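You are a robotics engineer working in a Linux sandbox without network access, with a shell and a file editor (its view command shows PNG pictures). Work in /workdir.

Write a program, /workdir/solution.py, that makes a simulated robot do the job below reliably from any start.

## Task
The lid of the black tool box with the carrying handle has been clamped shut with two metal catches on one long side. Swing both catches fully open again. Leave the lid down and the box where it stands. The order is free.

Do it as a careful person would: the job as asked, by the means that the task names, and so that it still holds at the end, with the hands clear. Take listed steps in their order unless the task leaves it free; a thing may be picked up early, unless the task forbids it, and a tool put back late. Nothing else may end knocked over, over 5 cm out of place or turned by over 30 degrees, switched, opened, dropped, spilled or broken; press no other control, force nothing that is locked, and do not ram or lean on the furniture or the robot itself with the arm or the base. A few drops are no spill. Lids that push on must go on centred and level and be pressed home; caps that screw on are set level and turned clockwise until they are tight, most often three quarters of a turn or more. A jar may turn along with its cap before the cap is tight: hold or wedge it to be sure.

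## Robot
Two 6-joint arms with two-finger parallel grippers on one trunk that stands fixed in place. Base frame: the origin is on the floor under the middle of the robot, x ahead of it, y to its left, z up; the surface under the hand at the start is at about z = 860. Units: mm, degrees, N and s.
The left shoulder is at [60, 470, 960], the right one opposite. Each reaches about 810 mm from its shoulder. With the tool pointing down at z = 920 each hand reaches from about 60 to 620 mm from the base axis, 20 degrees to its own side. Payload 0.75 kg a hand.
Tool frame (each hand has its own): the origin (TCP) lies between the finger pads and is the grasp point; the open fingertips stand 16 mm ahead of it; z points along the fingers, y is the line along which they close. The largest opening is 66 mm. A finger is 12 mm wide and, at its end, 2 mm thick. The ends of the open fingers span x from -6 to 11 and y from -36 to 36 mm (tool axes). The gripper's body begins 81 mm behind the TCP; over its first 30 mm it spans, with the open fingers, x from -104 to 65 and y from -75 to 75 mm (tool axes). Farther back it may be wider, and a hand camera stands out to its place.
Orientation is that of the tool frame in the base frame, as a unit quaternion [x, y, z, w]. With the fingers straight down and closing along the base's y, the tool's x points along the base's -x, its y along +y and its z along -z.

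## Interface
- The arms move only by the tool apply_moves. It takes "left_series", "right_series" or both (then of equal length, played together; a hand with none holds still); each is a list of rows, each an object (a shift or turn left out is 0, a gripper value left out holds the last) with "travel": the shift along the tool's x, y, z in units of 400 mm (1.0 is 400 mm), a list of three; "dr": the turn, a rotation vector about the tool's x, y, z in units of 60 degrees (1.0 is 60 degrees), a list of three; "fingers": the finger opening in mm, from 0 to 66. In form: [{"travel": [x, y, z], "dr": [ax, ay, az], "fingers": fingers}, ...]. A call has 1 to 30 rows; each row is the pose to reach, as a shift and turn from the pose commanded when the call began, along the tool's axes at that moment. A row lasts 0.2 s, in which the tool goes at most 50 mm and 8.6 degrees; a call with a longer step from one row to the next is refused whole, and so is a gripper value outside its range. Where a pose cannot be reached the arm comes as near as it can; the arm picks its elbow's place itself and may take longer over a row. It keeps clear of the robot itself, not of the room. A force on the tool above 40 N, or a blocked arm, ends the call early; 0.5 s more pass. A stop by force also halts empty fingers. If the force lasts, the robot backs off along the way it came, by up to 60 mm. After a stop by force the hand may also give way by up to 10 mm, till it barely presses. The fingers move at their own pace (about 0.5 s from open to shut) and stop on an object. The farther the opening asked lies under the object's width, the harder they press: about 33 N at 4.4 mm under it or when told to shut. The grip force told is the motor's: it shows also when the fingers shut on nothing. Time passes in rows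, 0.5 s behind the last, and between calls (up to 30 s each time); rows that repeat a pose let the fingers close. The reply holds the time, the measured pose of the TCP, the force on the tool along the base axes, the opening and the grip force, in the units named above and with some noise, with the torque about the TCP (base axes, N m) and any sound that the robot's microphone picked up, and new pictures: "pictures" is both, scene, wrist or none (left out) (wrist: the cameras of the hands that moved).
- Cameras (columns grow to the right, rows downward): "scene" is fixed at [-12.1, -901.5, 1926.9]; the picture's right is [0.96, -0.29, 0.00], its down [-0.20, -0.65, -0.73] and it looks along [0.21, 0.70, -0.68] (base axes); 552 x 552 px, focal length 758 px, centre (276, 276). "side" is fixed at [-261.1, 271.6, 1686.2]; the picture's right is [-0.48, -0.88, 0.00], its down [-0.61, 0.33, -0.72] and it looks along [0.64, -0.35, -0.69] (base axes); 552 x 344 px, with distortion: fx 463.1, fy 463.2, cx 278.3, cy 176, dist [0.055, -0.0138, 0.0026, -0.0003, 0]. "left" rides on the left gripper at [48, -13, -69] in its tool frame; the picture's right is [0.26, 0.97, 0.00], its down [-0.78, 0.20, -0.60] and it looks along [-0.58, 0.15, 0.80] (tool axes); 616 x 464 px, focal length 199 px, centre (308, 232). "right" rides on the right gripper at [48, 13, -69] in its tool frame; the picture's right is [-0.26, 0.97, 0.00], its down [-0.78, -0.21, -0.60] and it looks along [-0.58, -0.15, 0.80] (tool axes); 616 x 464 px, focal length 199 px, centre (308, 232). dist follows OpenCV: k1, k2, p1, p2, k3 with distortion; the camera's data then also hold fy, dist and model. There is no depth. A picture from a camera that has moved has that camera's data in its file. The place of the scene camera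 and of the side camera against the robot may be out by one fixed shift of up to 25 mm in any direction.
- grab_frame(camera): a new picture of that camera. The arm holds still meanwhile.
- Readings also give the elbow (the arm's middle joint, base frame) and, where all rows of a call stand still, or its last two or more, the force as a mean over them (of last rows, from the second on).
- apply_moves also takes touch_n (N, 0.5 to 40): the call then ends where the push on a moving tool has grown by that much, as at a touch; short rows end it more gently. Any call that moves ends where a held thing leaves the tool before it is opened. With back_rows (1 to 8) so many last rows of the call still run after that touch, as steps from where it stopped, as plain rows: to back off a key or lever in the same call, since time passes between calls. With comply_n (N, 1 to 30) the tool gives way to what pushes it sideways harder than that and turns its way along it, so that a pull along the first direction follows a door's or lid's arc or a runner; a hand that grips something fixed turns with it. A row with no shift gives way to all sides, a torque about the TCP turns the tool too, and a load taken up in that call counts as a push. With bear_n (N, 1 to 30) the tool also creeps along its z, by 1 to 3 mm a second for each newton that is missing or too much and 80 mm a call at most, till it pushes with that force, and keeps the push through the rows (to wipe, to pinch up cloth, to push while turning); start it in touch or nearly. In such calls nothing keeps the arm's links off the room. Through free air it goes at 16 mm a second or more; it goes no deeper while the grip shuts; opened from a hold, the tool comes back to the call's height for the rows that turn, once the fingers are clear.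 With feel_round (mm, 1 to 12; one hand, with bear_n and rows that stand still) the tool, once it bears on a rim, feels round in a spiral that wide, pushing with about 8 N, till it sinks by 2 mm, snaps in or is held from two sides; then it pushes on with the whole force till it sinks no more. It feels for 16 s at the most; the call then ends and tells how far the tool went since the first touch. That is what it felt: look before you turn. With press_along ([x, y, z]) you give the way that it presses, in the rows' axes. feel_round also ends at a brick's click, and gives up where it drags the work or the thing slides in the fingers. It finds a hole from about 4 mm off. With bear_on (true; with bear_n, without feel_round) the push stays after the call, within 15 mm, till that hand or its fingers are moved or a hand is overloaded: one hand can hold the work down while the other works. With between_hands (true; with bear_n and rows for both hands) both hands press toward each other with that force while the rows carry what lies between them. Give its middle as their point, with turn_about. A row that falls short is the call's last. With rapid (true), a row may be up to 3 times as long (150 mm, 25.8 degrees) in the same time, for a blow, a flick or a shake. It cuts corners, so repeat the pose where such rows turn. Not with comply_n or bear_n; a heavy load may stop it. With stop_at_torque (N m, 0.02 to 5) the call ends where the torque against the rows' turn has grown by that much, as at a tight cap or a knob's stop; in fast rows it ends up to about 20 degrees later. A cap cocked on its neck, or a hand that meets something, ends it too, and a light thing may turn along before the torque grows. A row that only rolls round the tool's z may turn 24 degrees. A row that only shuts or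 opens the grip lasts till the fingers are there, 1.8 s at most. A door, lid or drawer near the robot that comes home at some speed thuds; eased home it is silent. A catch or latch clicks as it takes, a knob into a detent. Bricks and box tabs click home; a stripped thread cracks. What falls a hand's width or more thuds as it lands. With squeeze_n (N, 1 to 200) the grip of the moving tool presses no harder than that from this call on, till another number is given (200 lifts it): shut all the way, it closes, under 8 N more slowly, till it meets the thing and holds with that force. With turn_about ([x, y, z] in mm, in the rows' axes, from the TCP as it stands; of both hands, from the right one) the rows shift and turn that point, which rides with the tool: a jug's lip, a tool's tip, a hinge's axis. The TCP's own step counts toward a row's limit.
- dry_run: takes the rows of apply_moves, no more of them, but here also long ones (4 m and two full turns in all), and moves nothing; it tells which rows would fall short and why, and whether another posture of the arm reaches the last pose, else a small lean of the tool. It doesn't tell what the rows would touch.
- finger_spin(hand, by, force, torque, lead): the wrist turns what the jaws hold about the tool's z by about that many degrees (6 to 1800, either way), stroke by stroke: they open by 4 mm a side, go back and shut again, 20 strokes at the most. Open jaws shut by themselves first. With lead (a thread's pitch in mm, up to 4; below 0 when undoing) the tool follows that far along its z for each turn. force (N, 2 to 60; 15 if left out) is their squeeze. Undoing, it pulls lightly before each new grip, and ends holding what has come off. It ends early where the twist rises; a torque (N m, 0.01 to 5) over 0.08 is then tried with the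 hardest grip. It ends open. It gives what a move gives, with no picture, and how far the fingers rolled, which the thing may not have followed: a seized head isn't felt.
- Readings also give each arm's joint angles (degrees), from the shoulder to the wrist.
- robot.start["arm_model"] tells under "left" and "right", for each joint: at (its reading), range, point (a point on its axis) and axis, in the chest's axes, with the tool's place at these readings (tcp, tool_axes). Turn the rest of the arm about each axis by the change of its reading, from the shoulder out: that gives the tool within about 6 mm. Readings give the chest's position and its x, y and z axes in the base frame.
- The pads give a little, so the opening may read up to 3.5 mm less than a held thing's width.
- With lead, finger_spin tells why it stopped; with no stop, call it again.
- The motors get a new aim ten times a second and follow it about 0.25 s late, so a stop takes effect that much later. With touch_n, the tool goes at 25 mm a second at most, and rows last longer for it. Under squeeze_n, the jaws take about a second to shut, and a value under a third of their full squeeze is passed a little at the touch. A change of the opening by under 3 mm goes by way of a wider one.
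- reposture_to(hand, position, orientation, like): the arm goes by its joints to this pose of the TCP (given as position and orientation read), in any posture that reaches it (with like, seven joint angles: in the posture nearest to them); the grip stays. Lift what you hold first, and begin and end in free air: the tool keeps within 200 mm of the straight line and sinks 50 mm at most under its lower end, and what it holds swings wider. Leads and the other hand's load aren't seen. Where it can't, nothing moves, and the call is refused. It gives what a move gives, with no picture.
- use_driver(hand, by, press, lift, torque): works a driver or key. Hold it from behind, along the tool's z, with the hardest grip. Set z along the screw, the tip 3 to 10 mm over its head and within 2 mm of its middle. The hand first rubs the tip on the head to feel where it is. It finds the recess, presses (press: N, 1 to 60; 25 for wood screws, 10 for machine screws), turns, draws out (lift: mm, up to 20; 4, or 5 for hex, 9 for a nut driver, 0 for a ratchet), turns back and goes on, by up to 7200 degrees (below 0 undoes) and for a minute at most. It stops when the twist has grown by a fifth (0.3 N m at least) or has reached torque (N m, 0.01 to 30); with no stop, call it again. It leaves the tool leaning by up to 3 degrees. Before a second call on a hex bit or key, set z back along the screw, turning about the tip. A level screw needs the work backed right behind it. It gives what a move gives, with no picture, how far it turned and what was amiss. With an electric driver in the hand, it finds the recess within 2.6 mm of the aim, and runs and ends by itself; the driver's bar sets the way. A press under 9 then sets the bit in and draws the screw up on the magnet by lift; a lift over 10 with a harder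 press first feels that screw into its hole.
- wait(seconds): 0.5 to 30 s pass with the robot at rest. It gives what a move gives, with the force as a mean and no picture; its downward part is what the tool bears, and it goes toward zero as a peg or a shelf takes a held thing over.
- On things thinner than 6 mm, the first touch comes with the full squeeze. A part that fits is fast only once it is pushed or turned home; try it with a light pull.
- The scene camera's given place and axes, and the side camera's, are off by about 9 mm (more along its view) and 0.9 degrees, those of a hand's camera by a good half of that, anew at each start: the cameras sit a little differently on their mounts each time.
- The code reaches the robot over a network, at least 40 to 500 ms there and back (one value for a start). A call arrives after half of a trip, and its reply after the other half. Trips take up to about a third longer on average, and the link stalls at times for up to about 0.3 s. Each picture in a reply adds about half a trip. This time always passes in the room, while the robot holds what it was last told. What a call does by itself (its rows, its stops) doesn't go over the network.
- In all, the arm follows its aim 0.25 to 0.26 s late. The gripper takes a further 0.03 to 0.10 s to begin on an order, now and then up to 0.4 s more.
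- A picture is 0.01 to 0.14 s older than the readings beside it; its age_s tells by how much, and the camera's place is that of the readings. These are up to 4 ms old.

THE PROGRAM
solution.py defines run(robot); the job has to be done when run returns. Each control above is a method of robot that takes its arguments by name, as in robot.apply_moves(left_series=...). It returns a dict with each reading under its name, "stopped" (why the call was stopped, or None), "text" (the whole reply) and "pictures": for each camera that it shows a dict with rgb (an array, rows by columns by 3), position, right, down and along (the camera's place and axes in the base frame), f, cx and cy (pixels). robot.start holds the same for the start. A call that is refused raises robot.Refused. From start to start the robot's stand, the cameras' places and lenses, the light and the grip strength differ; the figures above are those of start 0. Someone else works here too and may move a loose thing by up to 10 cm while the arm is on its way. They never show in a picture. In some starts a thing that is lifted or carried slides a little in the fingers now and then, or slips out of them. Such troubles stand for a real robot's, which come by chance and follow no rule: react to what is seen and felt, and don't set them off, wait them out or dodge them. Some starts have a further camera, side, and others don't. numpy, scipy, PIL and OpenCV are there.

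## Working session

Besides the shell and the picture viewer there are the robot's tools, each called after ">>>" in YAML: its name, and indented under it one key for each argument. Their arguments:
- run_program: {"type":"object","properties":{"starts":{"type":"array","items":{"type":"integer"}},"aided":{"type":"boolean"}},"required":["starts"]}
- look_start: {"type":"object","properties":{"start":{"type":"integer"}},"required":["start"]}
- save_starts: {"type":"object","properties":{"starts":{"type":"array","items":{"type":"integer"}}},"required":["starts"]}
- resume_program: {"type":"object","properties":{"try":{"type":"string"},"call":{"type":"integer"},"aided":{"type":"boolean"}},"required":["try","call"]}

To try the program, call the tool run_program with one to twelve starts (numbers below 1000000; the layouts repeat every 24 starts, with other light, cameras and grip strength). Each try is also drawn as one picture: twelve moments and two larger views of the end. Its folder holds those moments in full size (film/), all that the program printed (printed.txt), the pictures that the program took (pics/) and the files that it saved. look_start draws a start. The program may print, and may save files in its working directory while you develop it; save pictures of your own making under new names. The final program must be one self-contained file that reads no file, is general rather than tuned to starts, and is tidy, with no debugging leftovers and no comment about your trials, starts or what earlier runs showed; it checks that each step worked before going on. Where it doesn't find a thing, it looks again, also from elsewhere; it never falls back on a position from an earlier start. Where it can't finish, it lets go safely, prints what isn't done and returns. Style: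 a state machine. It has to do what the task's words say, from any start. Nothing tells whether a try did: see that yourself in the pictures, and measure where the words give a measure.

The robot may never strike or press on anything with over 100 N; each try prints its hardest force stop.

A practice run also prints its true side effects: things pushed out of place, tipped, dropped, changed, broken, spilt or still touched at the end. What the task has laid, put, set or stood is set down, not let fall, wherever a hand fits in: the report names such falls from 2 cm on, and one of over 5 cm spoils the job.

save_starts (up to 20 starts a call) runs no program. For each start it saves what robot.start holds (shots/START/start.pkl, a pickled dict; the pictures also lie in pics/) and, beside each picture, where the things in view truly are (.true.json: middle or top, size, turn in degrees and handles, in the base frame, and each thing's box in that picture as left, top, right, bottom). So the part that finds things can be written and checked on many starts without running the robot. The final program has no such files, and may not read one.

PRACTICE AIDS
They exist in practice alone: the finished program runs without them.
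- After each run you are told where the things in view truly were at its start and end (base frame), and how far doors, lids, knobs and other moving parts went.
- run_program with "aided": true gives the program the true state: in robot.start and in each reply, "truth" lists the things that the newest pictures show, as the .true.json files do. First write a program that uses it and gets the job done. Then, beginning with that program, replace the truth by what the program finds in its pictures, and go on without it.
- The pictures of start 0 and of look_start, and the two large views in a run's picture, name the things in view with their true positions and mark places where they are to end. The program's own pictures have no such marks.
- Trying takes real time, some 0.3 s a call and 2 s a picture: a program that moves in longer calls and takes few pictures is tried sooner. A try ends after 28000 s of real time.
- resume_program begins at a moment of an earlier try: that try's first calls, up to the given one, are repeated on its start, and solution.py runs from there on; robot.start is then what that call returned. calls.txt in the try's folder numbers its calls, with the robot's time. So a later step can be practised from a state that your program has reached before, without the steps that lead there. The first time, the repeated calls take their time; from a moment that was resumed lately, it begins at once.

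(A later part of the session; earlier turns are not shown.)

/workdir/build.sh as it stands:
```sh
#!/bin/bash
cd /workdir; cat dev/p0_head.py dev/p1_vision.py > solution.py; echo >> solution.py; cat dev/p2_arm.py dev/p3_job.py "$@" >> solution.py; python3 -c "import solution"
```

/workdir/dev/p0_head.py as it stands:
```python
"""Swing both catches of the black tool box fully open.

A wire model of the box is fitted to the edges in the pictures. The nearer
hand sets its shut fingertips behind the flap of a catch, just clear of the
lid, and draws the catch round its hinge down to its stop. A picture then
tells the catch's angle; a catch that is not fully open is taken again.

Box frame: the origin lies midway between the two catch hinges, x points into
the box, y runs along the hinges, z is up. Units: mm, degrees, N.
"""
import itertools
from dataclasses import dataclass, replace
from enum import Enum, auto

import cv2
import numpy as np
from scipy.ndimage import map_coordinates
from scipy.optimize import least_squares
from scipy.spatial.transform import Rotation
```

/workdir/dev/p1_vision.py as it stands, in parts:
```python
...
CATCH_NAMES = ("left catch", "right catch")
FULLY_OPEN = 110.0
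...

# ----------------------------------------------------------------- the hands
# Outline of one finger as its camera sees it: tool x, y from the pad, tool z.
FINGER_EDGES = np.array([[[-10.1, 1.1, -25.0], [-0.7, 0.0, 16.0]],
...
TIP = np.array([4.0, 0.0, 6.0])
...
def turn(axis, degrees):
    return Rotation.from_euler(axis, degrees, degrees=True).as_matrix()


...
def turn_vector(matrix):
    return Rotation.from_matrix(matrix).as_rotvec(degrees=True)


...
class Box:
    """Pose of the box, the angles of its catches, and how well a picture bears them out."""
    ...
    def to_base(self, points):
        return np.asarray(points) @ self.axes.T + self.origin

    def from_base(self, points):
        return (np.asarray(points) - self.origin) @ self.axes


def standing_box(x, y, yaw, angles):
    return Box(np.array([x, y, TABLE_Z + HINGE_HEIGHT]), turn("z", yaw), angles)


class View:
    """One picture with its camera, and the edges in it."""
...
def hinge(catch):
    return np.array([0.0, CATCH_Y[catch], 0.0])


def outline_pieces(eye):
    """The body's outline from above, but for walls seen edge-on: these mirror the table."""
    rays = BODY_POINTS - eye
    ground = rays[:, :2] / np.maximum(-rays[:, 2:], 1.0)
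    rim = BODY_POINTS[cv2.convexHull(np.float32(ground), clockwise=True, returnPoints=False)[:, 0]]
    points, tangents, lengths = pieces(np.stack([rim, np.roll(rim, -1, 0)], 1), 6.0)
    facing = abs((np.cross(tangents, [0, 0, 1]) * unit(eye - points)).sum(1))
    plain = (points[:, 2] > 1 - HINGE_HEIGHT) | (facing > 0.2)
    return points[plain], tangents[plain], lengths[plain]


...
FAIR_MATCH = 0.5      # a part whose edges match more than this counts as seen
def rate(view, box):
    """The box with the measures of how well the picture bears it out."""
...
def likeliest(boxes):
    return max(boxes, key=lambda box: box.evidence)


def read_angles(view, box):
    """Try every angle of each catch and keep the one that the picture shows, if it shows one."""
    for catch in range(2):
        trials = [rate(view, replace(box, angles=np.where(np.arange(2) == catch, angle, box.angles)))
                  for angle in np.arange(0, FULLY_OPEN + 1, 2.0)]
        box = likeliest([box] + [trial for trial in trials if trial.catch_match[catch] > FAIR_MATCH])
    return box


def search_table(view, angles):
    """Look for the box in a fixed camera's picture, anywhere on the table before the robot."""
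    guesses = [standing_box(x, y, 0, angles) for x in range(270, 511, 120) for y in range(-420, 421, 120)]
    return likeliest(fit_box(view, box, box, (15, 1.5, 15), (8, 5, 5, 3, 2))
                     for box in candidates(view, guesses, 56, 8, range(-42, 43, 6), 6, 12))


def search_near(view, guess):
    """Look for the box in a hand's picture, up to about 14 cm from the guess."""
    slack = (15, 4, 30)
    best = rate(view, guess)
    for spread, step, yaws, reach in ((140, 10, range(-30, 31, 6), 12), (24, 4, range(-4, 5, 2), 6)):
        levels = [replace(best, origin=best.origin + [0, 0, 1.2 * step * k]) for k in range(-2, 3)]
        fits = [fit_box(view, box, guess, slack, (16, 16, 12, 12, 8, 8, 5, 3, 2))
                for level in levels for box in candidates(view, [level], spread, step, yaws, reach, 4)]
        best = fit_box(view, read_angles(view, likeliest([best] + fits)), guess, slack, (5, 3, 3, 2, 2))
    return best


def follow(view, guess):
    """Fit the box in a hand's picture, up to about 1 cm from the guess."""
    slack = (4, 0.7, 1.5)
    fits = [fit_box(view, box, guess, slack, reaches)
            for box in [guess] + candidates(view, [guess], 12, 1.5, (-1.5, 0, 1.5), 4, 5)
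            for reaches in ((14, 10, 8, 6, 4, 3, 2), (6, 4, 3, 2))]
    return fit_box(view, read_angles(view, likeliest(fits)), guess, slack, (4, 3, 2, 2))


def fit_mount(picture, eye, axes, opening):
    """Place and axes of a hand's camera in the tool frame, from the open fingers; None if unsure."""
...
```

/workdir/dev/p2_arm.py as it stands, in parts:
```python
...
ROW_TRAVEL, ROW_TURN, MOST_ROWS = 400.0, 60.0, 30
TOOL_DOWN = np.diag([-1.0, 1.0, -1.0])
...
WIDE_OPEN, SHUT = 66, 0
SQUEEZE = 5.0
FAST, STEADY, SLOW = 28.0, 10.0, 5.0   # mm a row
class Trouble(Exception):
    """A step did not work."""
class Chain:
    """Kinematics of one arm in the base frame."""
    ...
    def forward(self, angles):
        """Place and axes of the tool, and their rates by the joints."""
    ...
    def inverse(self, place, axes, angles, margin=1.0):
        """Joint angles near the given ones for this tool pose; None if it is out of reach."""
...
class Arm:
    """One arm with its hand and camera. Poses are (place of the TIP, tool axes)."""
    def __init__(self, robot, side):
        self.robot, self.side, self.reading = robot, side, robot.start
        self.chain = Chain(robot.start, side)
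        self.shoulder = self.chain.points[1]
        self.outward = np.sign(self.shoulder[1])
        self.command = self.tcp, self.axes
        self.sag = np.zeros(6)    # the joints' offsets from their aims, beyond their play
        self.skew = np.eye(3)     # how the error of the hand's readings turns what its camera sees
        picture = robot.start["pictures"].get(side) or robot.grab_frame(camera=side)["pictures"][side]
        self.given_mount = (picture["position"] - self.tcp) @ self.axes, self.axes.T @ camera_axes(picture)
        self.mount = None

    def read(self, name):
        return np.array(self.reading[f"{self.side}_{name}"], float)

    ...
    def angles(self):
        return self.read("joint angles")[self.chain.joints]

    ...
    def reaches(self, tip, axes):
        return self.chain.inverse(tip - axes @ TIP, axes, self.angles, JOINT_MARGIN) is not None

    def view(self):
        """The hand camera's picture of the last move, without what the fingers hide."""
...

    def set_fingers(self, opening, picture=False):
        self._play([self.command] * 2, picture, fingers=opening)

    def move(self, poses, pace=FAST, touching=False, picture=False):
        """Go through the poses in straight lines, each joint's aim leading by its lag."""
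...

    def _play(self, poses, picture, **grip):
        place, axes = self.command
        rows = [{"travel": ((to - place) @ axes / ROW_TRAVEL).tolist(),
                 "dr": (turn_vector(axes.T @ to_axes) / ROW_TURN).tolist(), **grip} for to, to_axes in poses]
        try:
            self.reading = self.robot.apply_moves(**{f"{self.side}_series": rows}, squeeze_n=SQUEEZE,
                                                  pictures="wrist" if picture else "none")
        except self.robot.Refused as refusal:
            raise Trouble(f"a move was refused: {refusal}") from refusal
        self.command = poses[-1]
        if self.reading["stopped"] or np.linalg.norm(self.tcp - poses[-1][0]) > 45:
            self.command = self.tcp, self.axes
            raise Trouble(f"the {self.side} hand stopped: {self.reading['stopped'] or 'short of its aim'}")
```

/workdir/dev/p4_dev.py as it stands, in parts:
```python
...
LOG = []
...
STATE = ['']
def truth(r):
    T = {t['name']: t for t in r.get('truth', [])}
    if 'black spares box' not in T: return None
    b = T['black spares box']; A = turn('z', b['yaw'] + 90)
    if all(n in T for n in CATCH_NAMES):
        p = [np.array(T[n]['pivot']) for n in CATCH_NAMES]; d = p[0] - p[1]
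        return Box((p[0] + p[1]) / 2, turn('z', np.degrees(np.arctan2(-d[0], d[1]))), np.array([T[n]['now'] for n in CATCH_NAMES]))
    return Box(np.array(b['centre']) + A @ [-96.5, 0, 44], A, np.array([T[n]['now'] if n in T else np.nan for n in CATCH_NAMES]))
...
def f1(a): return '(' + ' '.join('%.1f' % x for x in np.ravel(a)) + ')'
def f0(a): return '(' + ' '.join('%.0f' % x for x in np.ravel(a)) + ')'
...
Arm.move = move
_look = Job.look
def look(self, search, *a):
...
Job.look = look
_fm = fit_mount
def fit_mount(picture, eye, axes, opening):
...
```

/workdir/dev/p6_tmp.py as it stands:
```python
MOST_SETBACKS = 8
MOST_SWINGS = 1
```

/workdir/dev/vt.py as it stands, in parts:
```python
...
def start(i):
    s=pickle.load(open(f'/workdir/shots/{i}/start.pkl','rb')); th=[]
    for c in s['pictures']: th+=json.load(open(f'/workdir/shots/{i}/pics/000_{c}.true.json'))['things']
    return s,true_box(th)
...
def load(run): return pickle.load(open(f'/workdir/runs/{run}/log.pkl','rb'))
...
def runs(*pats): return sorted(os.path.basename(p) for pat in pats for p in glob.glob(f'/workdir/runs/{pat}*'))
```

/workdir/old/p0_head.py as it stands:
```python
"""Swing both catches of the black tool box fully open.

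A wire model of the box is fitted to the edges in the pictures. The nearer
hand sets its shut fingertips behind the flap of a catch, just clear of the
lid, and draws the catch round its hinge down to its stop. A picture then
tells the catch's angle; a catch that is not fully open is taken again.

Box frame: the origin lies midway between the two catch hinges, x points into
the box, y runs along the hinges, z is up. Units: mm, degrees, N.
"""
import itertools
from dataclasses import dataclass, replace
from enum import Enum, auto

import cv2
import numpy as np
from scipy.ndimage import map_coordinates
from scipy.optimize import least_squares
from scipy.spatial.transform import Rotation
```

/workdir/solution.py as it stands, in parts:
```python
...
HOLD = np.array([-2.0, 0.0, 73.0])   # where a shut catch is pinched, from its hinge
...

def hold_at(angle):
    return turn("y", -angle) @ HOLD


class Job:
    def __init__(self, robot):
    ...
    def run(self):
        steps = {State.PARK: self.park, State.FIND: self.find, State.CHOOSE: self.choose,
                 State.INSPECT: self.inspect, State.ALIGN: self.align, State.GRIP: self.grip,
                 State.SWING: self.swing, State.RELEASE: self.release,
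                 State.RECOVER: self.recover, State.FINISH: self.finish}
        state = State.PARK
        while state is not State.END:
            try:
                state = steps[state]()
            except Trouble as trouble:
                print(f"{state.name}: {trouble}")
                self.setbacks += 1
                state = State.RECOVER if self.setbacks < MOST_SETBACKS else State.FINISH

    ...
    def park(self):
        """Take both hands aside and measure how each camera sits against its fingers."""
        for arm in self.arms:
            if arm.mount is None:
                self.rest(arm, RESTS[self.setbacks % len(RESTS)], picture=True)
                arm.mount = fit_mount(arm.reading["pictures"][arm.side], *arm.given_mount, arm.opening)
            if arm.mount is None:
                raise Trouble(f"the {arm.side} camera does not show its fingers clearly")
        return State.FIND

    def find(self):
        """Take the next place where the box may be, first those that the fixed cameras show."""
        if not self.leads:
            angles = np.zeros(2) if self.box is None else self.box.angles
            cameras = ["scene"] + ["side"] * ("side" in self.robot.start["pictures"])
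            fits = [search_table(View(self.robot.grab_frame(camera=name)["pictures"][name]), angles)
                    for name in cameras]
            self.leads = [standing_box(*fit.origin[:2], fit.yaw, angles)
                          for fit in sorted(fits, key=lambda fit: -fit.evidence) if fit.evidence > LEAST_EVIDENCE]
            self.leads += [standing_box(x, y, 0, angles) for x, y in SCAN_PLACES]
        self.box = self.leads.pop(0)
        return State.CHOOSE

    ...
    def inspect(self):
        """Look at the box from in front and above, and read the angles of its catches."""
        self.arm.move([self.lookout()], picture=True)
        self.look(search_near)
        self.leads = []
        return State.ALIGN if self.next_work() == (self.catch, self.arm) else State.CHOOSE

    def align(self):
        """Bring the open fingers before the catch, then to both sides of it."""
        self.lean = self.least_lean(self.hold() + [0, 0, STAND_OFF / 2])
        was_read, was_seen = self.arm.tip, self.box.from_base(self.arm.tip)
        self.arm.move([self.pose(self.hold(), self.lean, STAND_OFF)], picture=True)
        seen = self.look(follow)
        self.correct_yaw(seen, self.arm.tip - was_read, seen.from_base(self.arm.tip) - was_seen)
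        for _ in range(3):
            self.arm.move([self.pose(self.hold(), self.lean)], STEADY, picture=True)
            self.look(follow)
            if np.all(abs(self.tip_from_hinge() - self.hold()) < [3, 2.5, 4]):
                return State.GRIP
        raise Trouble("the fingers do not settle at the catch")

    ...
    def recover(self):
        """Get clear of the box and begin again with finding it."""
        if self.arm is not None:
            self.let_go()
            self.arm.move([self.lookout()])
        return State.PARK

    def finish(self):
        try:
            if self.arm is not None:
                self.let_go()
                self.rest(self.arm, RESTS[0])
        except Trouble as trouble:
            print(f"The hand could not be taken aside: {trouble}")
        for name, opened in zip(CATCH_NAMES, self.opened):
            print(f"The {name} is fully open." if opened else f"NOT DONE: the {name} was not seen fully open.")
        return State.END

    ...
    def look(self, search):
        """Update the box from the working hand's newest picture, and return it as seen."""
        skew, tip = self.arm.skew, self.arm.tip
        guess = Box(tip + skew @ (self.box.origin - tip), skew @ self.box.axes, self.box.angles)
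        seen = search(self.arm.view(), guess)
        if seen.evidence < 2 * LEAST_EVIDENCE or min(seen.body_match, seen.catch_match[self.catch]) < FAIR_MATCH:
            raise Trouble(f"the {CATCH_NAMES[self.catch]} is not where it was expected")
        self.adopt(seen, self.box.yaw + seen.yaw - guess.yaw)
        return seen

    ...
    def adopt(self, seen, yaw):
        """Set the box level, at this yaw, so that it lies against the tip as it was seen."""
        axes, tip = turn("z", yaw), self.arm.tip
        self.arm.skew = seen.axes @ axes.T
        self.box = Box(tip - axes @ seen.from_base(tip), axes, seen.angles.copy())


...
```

```bash
cd /workdir && python3 - <<'E'
def sub(path, a, b):
    s=open(path).read(); assert a in s, (path,a); open(path,'w').write(s.replace(a,b))
s=open('dev/p2_arm.py').read()
i=s.index('    def _play(')
s=s[:i]+'''    def _play(self, poses, picture=False, fingers=None, **options):
        place, axes = self.command
        grip = {} if fingers is None else {"fingers": fingers}
        rows = [{"travel": ((to - place) @ axes / ROW_TRAVEL).tolist(),
                 "dr": (turn_vector(axes.T @ to_axes) / ROW_TURN).tolist(), **grip} for to, to_axes in poses]
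        try:
            self.reading = self.robot.apply_moves(**{f"{self.side}_series": rows}, **options,
                                                  pictures="wrist" if picture else "none")
        except self.robot.Refused as refusal:
            raise Trouble(f"a move was refused: {refusal}") from refusal
        self.command = poses[-1]
        if self.reading["stopped"] or np.linalg.norm(self.tcp - poses[-1][0]) > 45:
            self.command = self.tcp, self.axes
            raise Trouble(f"the {self.side} hand stopped: {self.reading['stopped'] or 'short of its aim'}")

'''
open('dev/p2_arm.py','w').write(s)
sub('dev/p2_arm.py','''    def set_fingers(self, opening, picture=False):
        self._play([self.command] * 2, picture, fingers=opening)
''','''    def set_fingers(self, opening):
        self._play([self.command] * 2, fingers=opening, squeeze_n=SQUEEZE)

    def bear_down(self, force):
        """Press straight down, and go on pressing until this hand is moved again."""
        down = self.command[1].T @ [0, 0, -1]
        self._play([self.command] * 12, bear_n=force, bear_on=True, press_along=down.tolist())
''')
sub('dev/p2_arm.py','SQUEEZE = 5.0','SQUEEZE = 14.0')
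sub('dev/p2_arm.py','''        self.skew = np.eye(3)     # how the error of the hand's readings turns what its camera sees
''','')
sub('dev/p1_vision.py','''def read_angles(view, box):
    """Try every angle of each catch and keep the one that the picture shows, if it shows one."""
    for catch in range(2):
        trials = [rate(view, replace(box, angles=np.where(np.arange(2) == catch, angle, box.angles)))
                  for angle in np.arange(0, FULLY_OPEN + 1, 2.0)]
        box = likeliest([box] + [trial for trial in trials if trial.catch_match[catch] > FAIR_MATCH])
    return box
''','''def read_angle(view, box, catch):
    """Try every angle of a catch and keep the one that the picture shows, if it shows one."""
    trials = [rate(view, box.with_angle(catch, angle)) for angle in np.arange(0, FULLY_OPEN + 1, 2.0)]
    return likeliest([box] + [trial for trial in trials if trial.catch_match[catch] > FAIR_MATCH])
''')
sub('dev/p1_vision.py','''        return (np.asarray(points) - self.origin) @ self.axes
''','''        return (np.asarray(points) - self.origin) @ self.axes

    def with_angle(self, catch, angle):
        return replace(self, angles=np.where(np.arange(2) == catch, angle, self.angles))
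''')
sub('dev/p1_vision.py','def search_near(view, guess):','def search_near(view, guess, catch):')
sub('dev/p1_vision.py','read_angles(view, likeliest([best] + fits))','read_angle(view, likeliest([best] + fits), catch)')
sub('dev/p1_vision.py','def follow(view, guess):','def follow(view, guess, catch):')
sub('dev/p1_vision.py','''read_angles(view, likeliest(fits)), guess, slack, (4, 3, 2, 2))
''','''read_angle(view, likeliest(fits), catch), guess, slack, (4, 3, 2, 2))


def follow_pull(view, guess, catch):
    """Fit the box after a pull on a catch, where the box may have come along instead."""
    pulled = guess.angles[catch]
    guesses = [replace(guess, origin=guess.to_base((hold_at(pulled) - hold_at(angle)) * [1, 0, 0])).with_angle(catch, angle)
               for angle in np.linspace(0, pulled, 4)]
    return likeliest(follow(view, box, catch) for box in guesses)
''')
sub('dev/p1_vision.py','''def outline_pieces(eye):''','''def hold_at(angle):
    return turn("y", -angle) @ HOLD


def outline_pieces(eye):''')
sub('dev/p1_vision.py','''
# ----------------------------------------------------------------- the hands''','''HOLD = np.array([-3.0, 0.0, 68.0])   # where the fingers pinch it

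# ----------------------------------------------------------------- the hands''')
E
cat > dev/p3_job.py <<'E'

# --------------------------------------------------------- steering by sight
LEAST_EVIDENCE = 60.0
LEAST_LEAN = 25


def heading(vector):
    return np.degrees(np.arctan2(vector[1], vector[0]))


class Hand(Arm):
    """An arm that steers by the box as it sees it. Points are given from the hinge of its catch."""

    def __init__(self, robot, side):
        super().__init__(robot, side)
        self.catch = None       # the catch at which it works; None while it waits aside
        self.box = None         # level pose of the box, in terms of this arm's readings
        self.skew = np.eye(3)   # how the error of the readings turns what the camera sees

    @property
    def point(self):
        return self.box.from_base(self.tip) - hinge(self.catch)

    @property
    def catch_angle(self):
        return self.box.angles[self.catch]

    def pose(self, point, tilt):
        return self.box.to_base(hinge(self.catch) + point), self.skew @ self.box.axes @ tilt

    def least_tilt(self, point, roll=0):
        """Tool axes in the box frame, leaning toward the shoulder no more than is needed to reach."""
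        for more in range(0, 37, 2):
            tilt = turn("x", -self.outward * (roll + 0.6 * more)) @ turn("y", -LEAST_LEAN - more) @ TOOL_DOWN
            if self.reaches(*self.pose(point, tilt)):
                return tilt
        return None

    def look(self, search):
        """Update the box from the newest picture, and return it as seen."""
        guess = Box(self.tip + self.skew @ (self.box.origin - self.tip), self.skew @ self.box.axes, self.box.angles)
        seen = search(self.view(), guess, self.catch)
        if seen.evidence < 2 * LEAST_EVIDENCE or seen.catch_match[self.catch] < FAIR_MATCH:
            raise Trouble(f"the {CATCH_NAMES[self.catch]} is not where it was expected")
        self.adopt(seen, self.box.yaw + seen.yaw - guess.yaw)
        return seen

    def approach(self, point, tilt):
        """Go there and look. The way, as read and as seen, tells the box's yaw without the wrist's error."""
        was_read, was_seen = self.tip, self.point
        self.move([self.pose(point, tilt)], picture=True)
        seen = self.look(follow)
        if np.linalg.norm((self.point - was_seen)[:2]) > 70:
            error = (heading(self.tip - was_read) - heading(self.point - was_seen) - seen.yaw + 180) % 360 - 180
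            self.adopt(seen, seen.yaw + np.clip(error, -7, 7))

    def adopt(self, seen, yaw):
        """Set the box level, at this yaw, so that it lies against the tip as it was seen."""
        axes = turn("z", yaw)
        self.skew = seen.axes @ axes.T
        self.box = Box(self.tip - axes @ seen.from_base(self.tip), axes, seen.angles)


# ------------------------------------------------------------------- the job
# Places of a waiting tip: x, y outward from its shoulder, z. The later ones give other views.
RESTS = np.array([[290.0, 0.0, 1150.0], [330.0, 50.0, 1180.0], [250.0, -40.0, 1160.0], [230.0, 110.0, 1170.0]])
# Places of the tip for looking at a catch, from its hinge; y is toward the arm's own side.
LOOKOUTS = np.array([[-105.0, 25.0, 165.0], [-90.0, 60.0, 190.0], [-125.0, 40.0, 150.0]])
# The hands scan the table round these places if the fixed cameras do not lead to the box.
SCAN_PLACES = [(380.0, y) for y in (0.0, 240.0, -240.0)]
ON_LID = np.array([45.0, -15.0, 83.0])
STAND_OFF = 45.0       # how far the hand waits behind the hold
FIRST_PULL = 14.0
OVERRUN = 5.0
OPEN_ENOUGH = 105.0
MOST_SWINGS, MOST_SETBACKS = 4, 12


class State(Enum):
    PARK = auto()
    FIND = auto()
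    CHOOSE = auto()
    INSPECT = auto()
    STEADY = auto()
    ALIGN = auto()
    GRIP = auto()
    UNCLAMP = auto()
    SWING = auto()
    RELEASE = auto()
    RECOVER = auto()
    FINISH = auto()
    END = auto()


class Job:
    def __init__(self, robot):
        self.robot = robot
        self.hands = [Hand(robot, side) for side in ("left", "right")]
        self.worker = self.helper = None
        self.leads = []       # places where the box may be, still to be looked at
        self.angles = np.zeros(2)
        self.swings = [0, 0]
        self.setbacks = 0

    def run(self):
        state = State.PARK
        while state is not State.END:
            try:
                state = getattr(self, state.name.lower())()
            except Trouble as trouble:
                print(f"{state.name}: {trouble}")
                self.setbacks += 1
                state = State.RECOVER if self.setbacks < MOST_SETBACKS else State.FINISH

    # ---------------------------------------------------------------- states
    def park(self):
        """Take both hands aside and measure how each camera sits against its fingers."""
        for hand in self.hands:
            if hand.mount is None:
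                self.rest(hand, RESTS[self.setbacks % len(RESTS)], picture=True)
                hand.mount = fit_mount(hand.reading["pictures"][hand.side], *hand.given_mount, hand.opening)
            if hand.mount is None:
                raise Trouble(f"the {hand.side} camera does not show its fingers clearly")
        return State.FIND

    def find(self):
        """Take the next place where the box may be, first those that the fixed cameras show."""
        if not self.leads:
            cameras = ["scene"] + ["side"] * ("side" in self.robot.start["pictures"])
            fits = [search_table(View(self.robot.grab_frame(camera=name)["pictures"][name]), self.angles)
                    for name in cameras]
            self.leads = [(*fit.origin[:2], fit.yaw)
                          for fit in sorted(fits, key=lambda fit: -fit.evidence) if fit.evidence > LEAST_EVIDENCE]
            self.leads += [(x, y, 0) for x, y in SCAN_PLACES]
        box = standing_box(*self.leads.pop(0), self.angles.copy())
        for hand in self.hands:
            hand.box = box
        return State.INSPECT

    def inspect(self):
        """Look at the box from in front and above, and read the angles of its catches."""
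        for catch, hand in enumerate(self.hands):
            hand.catch = catch
            hand.box = replace(hand.box, angles=self.angles.copy())
            hand.move([self.lookout(hand)], picture=True)
            self.angles[catch] = hand.look(search_near).angles[catch]
        self.leads = []
        return State.CHOOSE

    def choose(self):
        for self.worker, self.helper in (self.hands, self.hands[::-1]):
            if self.angles[self.worker.catch] < OPEN_ENOUGH and self.swings[self.worker.catch] < MOST_SWINGS:
                return State.STEADY
        return State.FINISH

    def steady(self):
        hand = self.helper
        point = ON_LID * [1, hand.outward, 1]
        tilt = hand.least_tilt(point + [0, 0, 40], roll=20)
        hand.approach(point + [0, 0, 40], tilt)
        hand.set_fingers(SHUT)
        hand.move([hand.pose(point, tilt)], STEADY, touching=True)
        hand.bear_down(15)
        return State.ALIGN

    def align(self):
        """Bring the open fingers before the catch, then to both sides of it."""
        hand = self.worker
        tilt = hand.least_tilt(hold_at(hand.catch_angle) + [0, 0, STAND_OFF / 2])
        hand.approach(hold_at(hand.catch_angle) - STAND_OFF * tilt[:, 2], tilt)
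        for _ in range(3):
            hand.move([hand.pose(hold_at(hand.catch_angle), tilt)], STEADY, picture=True)
            hand.look(follow)
            if np.all(abs(hand.point - hold_at(hand.catch_angle)) < [4, 4, 5]):
                return State.GRIP
        raise Trouble("the fingers do not settle at the catch")

    def grip(self):
        hand = self.worker
        hand.set_fingers(SHUT)
        if not 17 < hand.opening < 38:
            raise Trouble(f"the fingers do not hold the {CATCH_NAMES[hand.catch]}")
        self.swings[hand.catch] += 1
        return State.UNCLAMP if hand.catch_angle < FIRST_PULL / 2 else State.SWING

    def unclamp(self):
        self.turn_catch(FIRST_PULL, picture=True)
        self.worker.look(follow_pull)
        if self.worker.catch_angle < 4:
            raise Trouble("the catch did not give")
        return State.SWING

    def swing(self):
        self.turn_catch(FULLY_OPEN + OVERRUN)
        return State.RELEASE

    def release(self):
        hand = self.worker
        self.let_go(hand, picture=True)
        self.angles[hand.catch] = hand.look(follow).angles[hand.catch]
        self.let_go(self.helper)
        return State.INSPECT

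    def recover(self):
        """Get clear of the box and begin again with finding it."""
        for hand in (self.worker, self.helper):
            if hand is not None:
                self.let_go(hand)
                hand.move([self.lookout(hand)])
        return State.PARK

    def finish(self):
        try:
            for hand in (self.worker, self.helper):
                if hand is not None:
                    self.let_go(hand)
                    self.rest(hand, RESTS[0])
        except Trouble as trouble:
            print(f"The hand could not be taken aside: {trouble}")
        for name, angle in zip(CATCH_NAMES, self.angles):
            print(f"The {name} is fully open." if angle >= OPEN_ENOUGH else f"NOT DONE: the {name} was not seen fully open.")
        return State.END

    # ---------------------------------------------------------------- moving
    def turn_catch(self, angle, **options):
        hand = self.worker
        by, tilt = angle - hand.catch_angle, (hand.skew @ hand.box.axes).T @ hand.axes
        hand.move([hand.pose(turn("y", -part) @ hand.point, tilt) for part in np.linspace(0, by, int(abs(by) / 5) + 2)[1:]],
                  STEADY, touching=True, **options)
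        hand.box = hand.box.with_angle(hand.catch, min(angle, FULLY_OPEN))

    def lookout(self, hand):
        point = LOOKOUTS[self.setbacks % len(LOOKOUTS)] * [1, hand.outward, 1]
        return hand.pose(point, hand.least_tilt(point))

    def rest(self, hand, place, **options):
        hand.move([(place * [1, hand.outward, 1] + [0, hand.shoulder[1], 0], TOOL_DOWN)], **options)

    def let_go(self, hand, **options):
        if hand is self.worker and hand.opening < WIDE_OPEN - 5:
            hand.set_fingers(WIDE_OPEN)
        if hand.point[2] < 100:
            way = -hand.axes[:, 2] if hand is self.worker else np.array([0, 0, 1])
            hand.move([(hand.tip + STAND_OFF * way, hand.axes)], STEADY, **options)
        if hand.opening < WIDE_OPEN - 5:
            hand.set_fingers(WIDE_OPEN)


def run(robot):
    Job(robot).run()
E
python3 - <<'E'
s=open('/workdir/dev/p4_dev.py').read()
i=s.index('_look = Job.look'); j=s.index('_fm = fit_mount')
s=s[:i]+'''_look = Hand.look
def look(self, search, *a):
    def spy(view, guess, catch):
        seen = search(view, guess, catch); tb = truth(self.reading); tip = seen.from_base(self.tip)
        LOG[-1].update(seen=dict(seen.__dict__, angles=seen.angles.copy()), guess=dict(guess.__dict__, angles=guess.angles.copy()), mount=self.mount, catch=catch, side=self.side, free=np.packbits(view.free))
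        print('      tip', f1(tip - hinge(catch)), 'jump', f1(tip - guess.from_base(self.tip)), 'rot', f1(turn_vector(seen.axes @ (tb.axes.T if tb else np.eye(3)))), 'yaw %.1f' % self.box.yaw, 'ang', f1(seen.angles), 'ev %.0f m %.2f %.2f' % (seen.evidence, seen.body_match, seen.catch_match[catch]))
        return seen
    return _look(self, spy, *a)
Hand.look = look
'''+s[j:]
s+='''_bd = Arm.bear_down
def bear_down(self, *a, **kw):
    was = self.tip
    try: _bd(self, *a, **kw)
    finally:
        tb = truth(self.reading)
        print('%2d %-8s' % (len(LOG) - 1, STATE[0]), self.side[0], 'bear', f1(self.tip - was), 'F', f0(self.read('ft_force')), 'true', tb and f1([*tb.origin[:2], tb.yaw, *tb.angles]))
Arm.bear_down = bear_down
'''
open('/workdir/dev/p4_dev.py','w').write(s)
E
printf 'MOST_SETBACKS = 3\nMOST_SWINGS = 2\n' > dev/p6_tmp.py
./build.sh dev/p4_dev.py dev/p6_tmp.py
```

```text
(no output)
```

>>> run_program:
  starts: [8]
  aided: true

```text
start 8: the program ran to its end; ended at 194 s after 49 calls; force stops 2, the hardest at 40 N; side effects: none; picture: runs/013_start8/film.png
truly, at the start (base frame, mm): left catch middle [406.0, 184.0, 1012.0], turned to -0.0 degrees (shut 0.0, open 110.0); right catch middle [406.0, 16.0, 1012.0], turned to -0.0 degrees (shut 0.0, open 110.0); black spares box lid middle [499.0, 100.0, 1026.0], turned to -0.0 degrees (shut 0.0, open 105.0); black spares box middle [500.0, 100.0, 921.0], turned -90.0 degrees
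truly, at the end (base frame, mm): left catch middle [360.0, 184.0, 951.0], turned to 110.0 degrees (shut 0.0, open 110.0); right catch middle [408.0, 16.0, 1012.0], turned to -0.0 degrees (shut 0.0, open 110.0)
truly, parts that move: left catch turns from 0 (shut) to 110 (open) degrees: -0 at the start, -0 to 110 on the way, 110 at the end; right catch turns from 0 (shut) to 110 (open) degrees: -0 at the start, -0 to 3.2 on the way, -0 at the end; black spares box lid turns from 0 (shut) to 105 (open) degrees: -0 at the start, -0 to -0 on the way, -0 at the end; upright clamp handle slides from 0 (shut) to -43 (open) mm: 0 at the start, 0 to 0 on the way, 0 at the end; upright clamp screw turns from 0 (shut) to 3700 (open) degrees: 7.3 at the start, 7.3 to 7.3 on the way, 7.3 at the end; upright clamp pad slides from -58 (shut) to 42 (open) mm: 0.1 at the start, 0.1 to 0.1 on the way, 0.1 at the end
RELEASE: the right hand stopped: stopped in row 3 (right hand): the force on the tool passed its limit at 40 N (the readings are from after the stop); the commanded pose is now the measured one
STEADY: the left catch is not where it was expected
UNCLAMP: the right hand stopped: stopped in row 4 (right hand): the force on the tool passed its limit at 40 N (the readings are from after the stop); the commanded pose is now the measured one
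NOT DONE: the right catch was not seen fully open.
```

```bash
cd /workdir && cat runs/013_start8/out.txt
```

```text
 1 park     l err (1.2 0.2 -1.8) F (12 -3 8) grip (66.1 0.1) true None
  mount (-3.3 -4.3 8.6 2.1 -0.2 0.6)
 2 park     r err (0.9 0.5 -2.4) F (12 -1 12) grip (66.1 0.0) true None
  mount (-0.4 -4.3 -4.4 -1.2 0.4 -0.1)
 5 inspect  l err (-1.9 -1.6 2.0) F (-3 9 -4) grip (66.1 0.1) true (403.0 100.0 -0.0 -0.0 -0.0)
      tip (-101.7 9.1 170.3) jump (5.2 -14.3 3.3) rot (-3.1 2.9 -1.0) yaw 0.1 ang (0.0 0.0) ev 465 m 0.77 0.66
 6 inspect  r err (-0.4 2.8 -7.8) F (-10 -28 -19) grip (66.1 0.1) true (403.0 100.0 -0.0 -0.0 -0.0)
      tip (-105.9 -34.2 157.4) jump (-0.5 -12.0 0.2) rot (1.5 -0.2 -1.7) yaw 0.1 ang (0.0 1.6) ev 328 m 0.75 0.71
 7 steady   r err (-0.6 0.9 1.9) F (-2 -1 2) grip (66.1 0.0) true (403.0 100.0 -0.0 -0.0 -0.0)
      tip (46.0 10.5 124.9) jump (1.7 -5.3 -0.0) rot (1.5 0.4 -1.5) yaw -1.7 ang (0.0 0.2) ev 474 m 0.83 0.86
 8 steady   r fingers (0.0 20.5) true (403.0 100.0 -0.0 -0.0 -0.0)
 9 steady   r err (-0.2 -2.1 2.0) F (19 26 9) grip (0.0 20.5) true (403.0 100.0 -0.0 -0.0 -0.0)
10 steady   r bear (-0.3 -0.6 -0.5) F (12 18 23) true (403.0 100.0 -0.0 -0.0 -0.0)
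11 align    l err (-0.5 1.2 -1.2) F (-11 11 -6) grip (66.1 0.1) true (403.0 100.0 -0.0 -0.0 -0.0)
      tip (-23.9 0.2 105.6) jump (-1.4 -1.0 -2.0) rot (-3.8 2.4 -0.4) yaw -1.0 ang (0.0 0.0) ev 466 m 0.70 0.77
12 align    l err (-0.5 1.6 -3.3) F (-0 -2 8) grip (66.1 0.1) true (404.0 100.0 -0.0 -0.0 -0.0)
      tip (-4.5 0.5 64.3) jump (-1.0 -1.0 -0.4) rot (-4.1 2.4 0.1) yaw -0.1 ang (0.0 0.0) ev 307 m 0.53 0.74
13 grip     l fingers (27.5 12.2) true (403.5 100.0 -0.3 0.4 -0.0)
14 unclamp  l err (1.3 0.2 0.6) F (13 -11 6) grip (27.5 11.8) true (403.5 100.0 -0.3 12.4 -0.0)
      tip (-18.1 -0.4 60.9) jump (0.3 -0.7 0.8) rot (-4.1 2.4 0.5) yaw 0.4 ang (12.6 0.0) ev 252 m 0.62 0.74
15 swing    l err (-1.0 2.0 1.2) F (-6 6 11) grip (25.6 12.1) true (404.0 100.0 -0.0 110.0 -0.0)
16 release  l fingers (66.1 0.1) true (404.0 100.0 -0.0 110.0 -0.0)
17 release  l err (-0.3 -0.9 0.9) F (2 1 -10) grip (66.1 0.1) true (404.0 100.0 -0.0 110.0 -0.0)
      tip (-72.0 2.1 9.6) jump (0.9 -1.3 0.7) rot (-3.6 2.1 1.0) yaw 0.4 ang (110.3 0.0) ev 371 m 0.64 0.90
   ! stopped in row 3 (right hand): the force on the tool passed its limit at 40 N (the readings are from after the stop); the commanded pose is now the measured one
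18 release  r err (1.9 2.6 -42.5) F (-8 -11 -5) grip (0.0 0.0) true (405.0 101.0 -0.0 110.0 -0.0)
RELEASE: the right hand stopped: stopped in row 3 (right hand): the force on the tool passed its limit at 40 N (the readings are from after the stop); the commanded pose is now the measured one
19 recover  l err (-0.0 0.3 -10.2) F (1 -1 -10) grip (66.1 0.0) true (405.0 101.0 -0.0 110.0 -0.0)
20 recover  l err (-1.9 -0.2 1.5) F (0 -2 -9) grip (66.1 0.2) true (405.0 101.0 -0.0 110.0 -0.0)
21 recover  r err (-2.6 -0.6 1.7) F (-13 -19 -11) grip (0.0 0.0) true (405.0 101.0 -0.0 110.0 -0.0)
22 recover  r fingers (66.1 0.1) true (405.0 101.0 -0.0 110.0 -0.0)
23 recover  r err (0.8 -3.8 9.5) F (-10 -26 -21) grip (66.1 0.1) true (405.0 101.0 -0.0 110.0 -0.0)
26 inspect  l err (-1.0 1.2 1.0) F (-6 11 -12) grip (66.1 0.0) true (405.0 101.0 -0.0 110.0 -0.0)
      tip (-92.8 43.3 192.5) jump (-1.9 -17.9 1.5) rot (-3.6 2.7 -1.7) yaw 0.2 ang (107.7 0.0) ev 528 m 0.77 0.92
27 inspect  r err (-0.7 -1.0 0.7) F (10 27 18) grip (66.1 0.0) true (405.0 101.0 -0.0 110.0 -0.0)
      tip (-96.8 -78.0 192.5) jump (-6.0 -17.1 1.8) rot (1.6 -0.2 -1.5) yaw 0.2 ang (110.0 0.8) ev 387 m 0.78 0.73
28 steady   l err (5.5 0.5 0.0) F (-9 5 -2) grip (66.1 0.2) true (405.0 101.0 -0.0 110.0 -0.0)
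      tip (45.8 -19.3 118.0) jump (-4.7 -5.0 -5.0) rot (-4.6 1.5 0.0) yaw -1.4 ang (111.1 0.0) ev 265 m 0.75 0.23
STEADY: the left catch is not where it was expected
29 recover  r err (-0.1 1.6 -2.2) F (1 2 6) grip (66.1 0.0) true (405.0 101.0 -0.0 110.0 -0.0)
30 recover  l err (-3.6 1.4 -3.3) F (7 -8 2) grip (66.1 0.0) true (405.0 101.0 -0.0 110.0 -0.0)
33 inspect  l err (-0.0 -0.4 2.6) F (-6 12 -10) grip (66.1 0.1) true (405.0 101.0 -0.0 110.0 -0.0)
      tip (-118.7 24.8 156.2) jump (6.3 -14.8 3.5) rot (-3.5 2.6 -0.9) yaw 0.0 ang (109.7 0.0) ev 436 m 0.79 0.91
34 inspect  r err (-0.2 -2.1 2.0) F (7 27 14) grip (66.1 0.0) true (405.0 101.0 -0.0 110.0 -0.0)
      tip (-125.1 -55.1 153.7) jump (0.1 -13.0 1.7) rot (1.4 -0.7 -1.7) yaw 0.0 ang (110.8 0.4) ev 404 m 0.75 0.74
35 steady   l err (2.8 -0.3 0.4) F (-8 5 -2) grip (66.1 0.1) true (405.0 101.0 -0.0 110.0 -0.0)
      tip (41.1 -16.8 116.8) jump (-6.7 -1.6 -6.6) rot (-4.6 1.3 -0.3) yaw -0.6 ang (115.0 0.0) ev 289 m 0.77 0.51
36 steady   l fingers (0.0 20.7) true (405.0 101.0 -0.0 110.0 -0.0)
37 steady   l err (0.8 1.5 1.2) F (-1 0 9) grip (0.0 20.1) true (405.0 101.0 -0.0 110.0 -0.0)
38 steady   l bear (1.1 -0.3 -0.3) F (2 -2 24) true (405.5 101.0 -0.3 110.0 -0.0)
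39 align    r err (2.4 1.9 -3.4) F (-14 -29 -15) grip (66.1 0.1) true (406.0 101.0 -0.0 110.0 -0.0)
      tip (-26.9 0.1 101.4) jump (-2.6 0.6 -1.6) rot (1.6 -0.1 -1.4) yaw 0.1 ang (115.0 1.5) ev 438 m 0.81 0.81
40 align    r err (-0.4 -0.1 -0.8) F (3 8 7) grip (66.1 0.0) true (406.0 101.0 -0.0 110.0 -0.0)
      tip (-4.8 -0.2 67.3) jump (0.3 -0.1 0.2) rot (1.6 -0.2 -1.4) yaw -0.8 ang (114.9 1.3) ev 394 m 0.75 0.80
41 grip     r fingers (28.3 12.4) true (406.0 101.0 -0.0 110.0 0.2)
   ! stopped in row 4 (right hand): the force on the tool passed its limit at 40 N (the readings are from after the stop); the commanded pose is now the measured one
42 unclamp  r err (9.8 -0.2 2.7) F (-13 -28 -9) grip (28.3 12.2) true (406.0 100.0 -0.0 110.0 3.2)
UNCLAMP: the right hand stopped: stopped in row 4 (right hand): the force on the tool passed its limit at 40 N (the readings are from after the stop); the commanded pose is now the measured one
   ! heard: click
43 finish   r fingers (66.1 0.1) true (406.0 100.0 -0.0 110.0 0.0)
44 finish   r err (1.4 -3.1 4.3) F (2 1 -7) grip (66.1 0.0) true (406.0 100.0 -0.0 110.0 0.0)
46 finish   r err (-0.5 -2.2 -0.1) F (-8 2 -9) grip (66.1 0.2) true (406.0 100.0 -0.0 110.0 -0.0)
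47 finish   l err (-1.4 2.3 8.4) F (2 -0 -10) grip (0.0 20.4) true (406.0 100.0 -0.0 110.0 -0.0)
48 finish   l fingers (65.9 0.0) true (406.0 100.0 -0.0 110.0 -0.0)
49 finish   l err (-12.7 -0.7 7.1) F (6 -3 -2) grip (65.9 0.0) true None
The left catch is fully open.
NOT DONE: the right catch was not seen fully open.
```

```bash
cd /workdir/dev && cat > t_fric.py <<'E'
from vt import *
exec(open('/workdir/dev/p2_arm.py').read())
D=[]
for run in runs('008','009','010','011','012','013'):
    L=load(run); s=L[0]['r']; T=[]
    for e in L[1:]:
        r=e['r']; h=e.get('side')
        if not h or e['tag'] in('press','swing') or r['stopped']: continue
        c=Chain(s,h); q=np.array(r[h+'_joint angles'])[c.joints]; J=c.forward(q)[2]
        tau=J.T@np.r_[np.array(r[h+'_ft_force'])/1000,r[h+'_moment']]
        D.append([q[2],np.linalg.norm(r[h+'_ft_force'])]); T.append(abs(tau))
    print(run,np.max(T,0).round(1),end='; ')
D=np.array(D); print()
for a in range(20,100,5):
    k=(D[:,0]>=a)&(D[:,0]<a+5)
    if k.any(): print(a,k.sum(),np.percentile(D[k,1],[50,90,100]))
s,_=start(8); c=Chain(s,'left'); a0=np.array(s['left_joint angles'])[c.joints]
for tag,p,rolls in [('pinch r',(400,-16,1033),(0,10,20)),('pinch l',(400,34,1033),(0,10,20)),('hold',(448,-31,1048),(20,30,40,50)),('hover',(448,-31,1088),(20,30,40,50)),('look',(298,9,1130),(0,10,20,30))]:
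  for roll in rolls:
    qs=[c.inverse(np.array(p)-(A:=turn('x',-roll)@turn('y',-lean)@TOOL_DOWN)@TIP,A,a0,1) for lean in (15,25,35,45,55,65)]
    print(tag,'roll',roll,[None if q is None else round(q[2]) for q in qs])
E
python3 t_fric.py; python3 - <<'E'
from vt import *
L=load('013_start8')
for k in (9,10,11,14,17,18,19): r=L[k]['r']; print(k,r['right_position'],r['right_ft_force'],r['right_joint angles'])
print(L[10]['r']['text'])
E
```

```text
008_start4 [2.  4.8 7.9 0.5 7.1 0.1]; 008_start5 [2.4 3.6 7.1 0.5 6.4 0.1]; 008_start6 [2.  4.  7.1 0.4 6.2 0.1]; 009_start24 [1.3 4.1 6.8 0.4 5.8 0.1]; 009_start31 [2.4 4.8 7.7 0.6 6.8 0.1]; 009_start32 [2.  4.5 7.7 0.6 6.3 0.1]; 009_start33 [1.8 4.5 7.3 0.4 5.9 0.1]; 009_start34 [2.1 4.2 8.  0.5 6.8 0.1]; 009_start35 [2.1 4.1 7.5 0.5 6.4 0.1]; 009_start36 [1.9 2.7 6.  0.3 5.1 0.1]; 009_start37 [2.6 4.9 8.  0.3 6.9 0.1]; 009_start40 [1.8 3.2 6.7 0.3 5.8 0.1]; 009_start43 [1.5 3.8 6.8 0.5 5.8 0.1]; 010_start10 [ 2.9 15.6 15.1  3.5  6.   0.2]; 010_start3 [2.  4.6 8.  0.4 6.6 0.1]; 010_start7 [2.2 5.  7.9 0.6 6.6 0.1]; 010_start8 [3.2 4.5 7.5 0.5 6.6 0.1]; 010_start9 [2.5 4.1 7.1 0.3 5.7 0.1]; 011_start8 [3.5 4.6 7.2 0.6 6.1 0.1]; 012_start6 [2.8 3.8 6.1 0.7 4.9 0.1]; 012_start8 [3.5 4.  7.1 0.4 6.1 0.1]; 012_start9 [2.9 3.9 6.  0.7 5.  0.1]; 013_start8 [2.5 4.5 7.5 0.9 6.7 0.1]; 
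20 1 [29.6 29.6 29.6]
25 5 [33.1 34.1 34.6]
30 25 [33.6 36.3 36.8]
35 21 [32.9 34.6 35.7]
40 21 [27.8 34.  37.8]
45 40 [31.1 34.4 36.3]
50 50 [27.3 31.4 33.1]
55 23 [26.7 30.  31.7]
60 21 [23.4 26.  28.1]
65 31 [21.8 26.5 28.7]
70 16 [21.2 25.7 25.8]
75 18 [17.5 21.3 21.8]
80 19 [17.2 21.  22. ]
85 49 [14.6 19.5 22.4]
90 129 [12.7 16.8 20.6]
95 34 [14.5 18.5 34.2]
pinch r roll 0 [None, None, 39, 51, 60, 67]
pinch r roll 10 [26, 44, 54, 62, 68, 72]
pinch r roll 20 [50, 59, 66, 72, 76, 78]
pinch l roll 0 [37, 51, 62, 70, 77, 83]
pinch l roll 10 [54, 64, 72, 78, 83, 87]
pinch l roll 20 [67, 74, 81, 86, 89, 92]
hold roll 20 [None, 33, 47, 56, 61, 65]
hold roll 30 [40, 52, 61, 66, 69, 71]
hold roll 40 [57, 65, 71, 75, 76, 76]
hold roll 50 [69, 75, 80, 82, 82, 80]
hover roll 20 [None, None, 33, 46, 54, 59]
hover roll 30 [16, 41, 51, 58, 63, 65]
hover roll 40 [47, 57, 64, 68, 71, 71]
hover roll 50 [61, 69, 74, 77, 77, 76]
look roll 0 [None, 20, 40, 52, 61, 68]
look roll 10 [35, 46, 55, 62, 69, 74]
look roll 20 [54, 61, 67, 72, 76, 79]
look roll 30 [68, 73, 77, 81, 83, 84]
9 [446.5, 26.6, 1056.4] [18.6, 26.0, 9.3] [56.0, 34.7, 0.0, 47.0, -13.8, 64.1, 66.0]
10 [445.9, 25.6, 1055.7] [11.9, 17.8, 22.7] [56.0, 30.3, 0.0, 56.6, -15.4, 54.5, 68.9]
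11 [445.8, 25.4, 1055.6] [10.2, 15.7, 24.8] [56.0, 29.7, 0.0, 57.9, -15.8, 53.0, 69.3]
14 [445.7, 25.6, 1055.5] [7.8, 12.3, 26.5] [56.1, 29.3, 0.0, 58.9, -16.1, 51.9, 69.7]
17 [445.8, 25.5, 1055.5] [5.2, 7.6, 24.2] [56.1, 29.1, 0.0, 59.3, -16.3, 51.4, 69.9]
18 [447.4, 27.7, 1057.9] [-7.6, -10.7, -5.3] [56.1, 27.2, 0.0, 63.9, -18.3, 44.9, 72.5]
19 [447.7, 27.4, 1058.1] [-5.2, -9.4, -2.8] [56.1, 27.2, 0.0, 63.7, -18.5, 45.1, 72.4]
t: 48.1
left_position: [295.0, 192.8, 1139.3]
left_orientation: [0.0, 0.975, -0.005, 0.222]
left_ft_force: [0.3, 1.8, 0.2]
left_mean force: [-0.9, 2.33, 0.02]
left_moment: [0.03, 0.05, -0.05]
left_gripper_width: 66.1
left_gripper_force: 0.0
left_joint angles: [61.6, -7.9, 0.0, 87.5, -22.1, 87.3, 60.1]
left_elbow: [69.2, 454.1, 1265.1]
right_position: [445.9, 25.6, 1055.7]
right_orientation: [0.068, 0.933, 0.231, 0.267]
right_ft_force: [11.9, 17.8, 22.7]
right_mean force: [14.29, 20.65, 17.23]
right_still pressing with: 15
right_moment: [-0.11, 0.27, -0.06]
right_gripper_width: 0.0
right_gripper_force: 19.7
right_joint angles: [56.0, 30.3, 0.0, 56.6, -15.4, 54.5, 68.9]
right_elbow: [173.0, -302.1, 1189.1]
right joints allow a turn about the tool's z of: [100.0, -240.0]
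chest position: [-0.2, 0.3, 960.1]
chest axes: [[1.0, 0.0, 0.0002], [0.0, 1.0, 0.0], [-0.0002, 0.0, 1.0]]
```

```bash
cd /workdir && sed -n 8,13p runs/013_start8/calls.txt | cut -c1-150; cat > dev/p6_exp.py <<'E'

np.set_printoptions(precision=1, suppress=True)
def run(robot):
    r = robot.start
    def show(tag, r):
        A = Rotation.from_quat(r['right_orientation']).as_matrix()
        print(tag, r['right_position'], A[:, 2] * 100, r['right_ft_force'], r['right_joint angles'], r['stopped'], r.get('right_still pressing with'))
        return A
    A = show('start', r)
    print(robot.dry_run(right_series=[{'travel': [0, 0, 0]}])['text'])
    for k in range(5):
        up = A.T @ [0, 0, 1.0] * (0.5 if k == 0 else 20) / 400
        r = robot.apply_moves(right_series=[{'travel': (up * s).tolist()} for s in (0.3, 0.6, 1, 1)])
        show(k, r)
E
./build.sh dev/p6_exp.py
```

```text
8 41.7 s apply_moves
9 44.7 s apply_moves
10 48.1 s apply_moves
11 50.8 s apply_moves
12 55.0 s apply_moves
13 59.7 s apply_moves
```

>>> resume_program:
  try: "013_start8"
  call: 11

```text
start 8: the program ran to its end; ended at 61 s after 6 calls; force stops 0; side effects: none; picture: runs/014_start8/film.png
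truly, at the start (base frame, mm): left catch middle [406.0, 184.0, 1012.0], turned to -0.0 degrees (shut 0.0, open 110.0); right catch middle [406.0, 16.0, 1012.0], turned to -0.0 degrees (shut 0.0, open 110.0); black spares box lid middle [499.0, 100.0, 1026.0], turned to -0.0 degrees (shut 0.0, open 105.0); black spares box middle [500.0, 100.0, 921.0], turned -90.0 degrees
truly, at the end (base frame, mm): left catch middle [406.0, 184.0, 1012.0], turned to -0.0 degrees (shut 0.0, open 110.0); right catch middle [406.0, 16.0, 1012.0], turned to -0.0 degrees (shut 0.0, open 110.0); black spares box lid middle [499.0, 100.0, 1026.0], turned to -0.0 degrees (shut 0.0, open 105.0); black spares box middle [500.0, 100.0, 921.0], turned -90.0 degrees; right clamp middle [768.0, -73.0, 816.0], turned 98.0 degrees; middle clamp middle [756.0, 153.0, 816.0], turned 52.0 degrees; upright clamp handle middle [807.0, 269.0, 1062.0], slid to 0.0 (shut 0.0, open -43.0)
truly, parts that move: left catch turns from 0 (shut) to 110 (open) degrees: -0 at the start, -0 to -0 on the way, -0 at the end; right catch turns from 0 (shut) to 110 (open) degrees: -0 at the start, -0 to -0 on the way, -0 at the end; black spares box lid turns from 0 (shut) to 105 (open) degrees: -0 at the start, -0 to -0 on the way, -0 at the end; upright clamp handle slides from 0 (shut) to -43 (open) mm: 0 at the start, 0 to 0 on the way, 0 at the end; upright clamp screw turns from 0 (shut) to 3700 (open) degrees: 7.3 at the start, 7.3 to 7.3 on the way, 7.3 at the end
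start [445.9, 25.4, 1055.3] [ 53.3  40.5 -74.3] [10.9, 16.9, 25.3] [56.0, 29.7, 0.0, 57.9, -15.8, 53.0, 69.3] None 15
every row is in reach
0 [445.9, 25.4, 1055.3] [ 53.7  40.6 -74. ] [5.9, 9.2, 20.8] [56.1, 29.5, 0.0, 58.3, -15.9, 52.7, 69.5] None None
1 [445.2, 24.9, 1055.8] [ 52.   38.  -76.5] [-10.9, -16.1, -2.9] [56.1, 30.9, 0.0, 54.9, -15.1, 56.7, 68.4] None None
2 [444.5, 24.6, 1060.3] [ 50.3  36.  -78.6] [-13.6, -21.0, -9.7] [56.1, 32.5, 0.0, 50.6, -14.2, 61.3, 67.0] None None
3 [445.2, 25.6, 1081.5] [ 50.4  36.  -78.5] [-17.7, -25.7, -13.5] [56.1, 34.0, 0.0, 43.8, -13.6, 66.4, 65.7] None None
4 [446.4, 26.9, 1101.9] [ 50.4  36.  -78.5] [-19.0, -27.3, -15.2] [56.1, 36.8, 0.0, 34.9, -13.1, 72.3, 64.2] None None
```

```bash
cd /workdir && cat > dev/p6_exp.py <<'E'

np.set_printoptions(precision=1, suppress=True)
def run(robot):
    r = robot.start
    def show(tag, r):
        print(tag, r['left_position'], r['right_position'], r['stopped'], [l for l in r['text'].split('\n') if not l.startswith(('t:', 'left', 'right', 'chest'))])
    A = {h: Rotation.from_quat(r[h + '_orientation']).as_matrix() for h in ('left', 'right')}
    def go(h, d, n, **kw):
        return robot.apply_moves(**{h + '_series': [{'travel': (A[h].T @ d * min(s / n, 1) / 400).tolist()} for s in range(1, n + 3)]}, **kw)
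    show('start', r)
    show('wait', robot.wait(seconds=5))
    show('touch', go('right', [-40, -60, 0], 8, touch_n=0.5))
    show('wait', robot.wait(seconds=5))
    show('touch', go('right', [20, 30, 0], 8, touch_n=0.5))
    show('wait', robot.wait(seconds=5))
    show('up', go('left', [0, 0, 300], 12))
    show('down', go('left', [0, 0, -150], 12))
    show('down', go('left', [0, 0, -60], 6))
    show('in', go('left', [0, -130, 0], 14))
    show('out', go('left', [0, 130, 0], 14))
E
./build.sh dev/p6_exp.py
```

```text
(no output)
```

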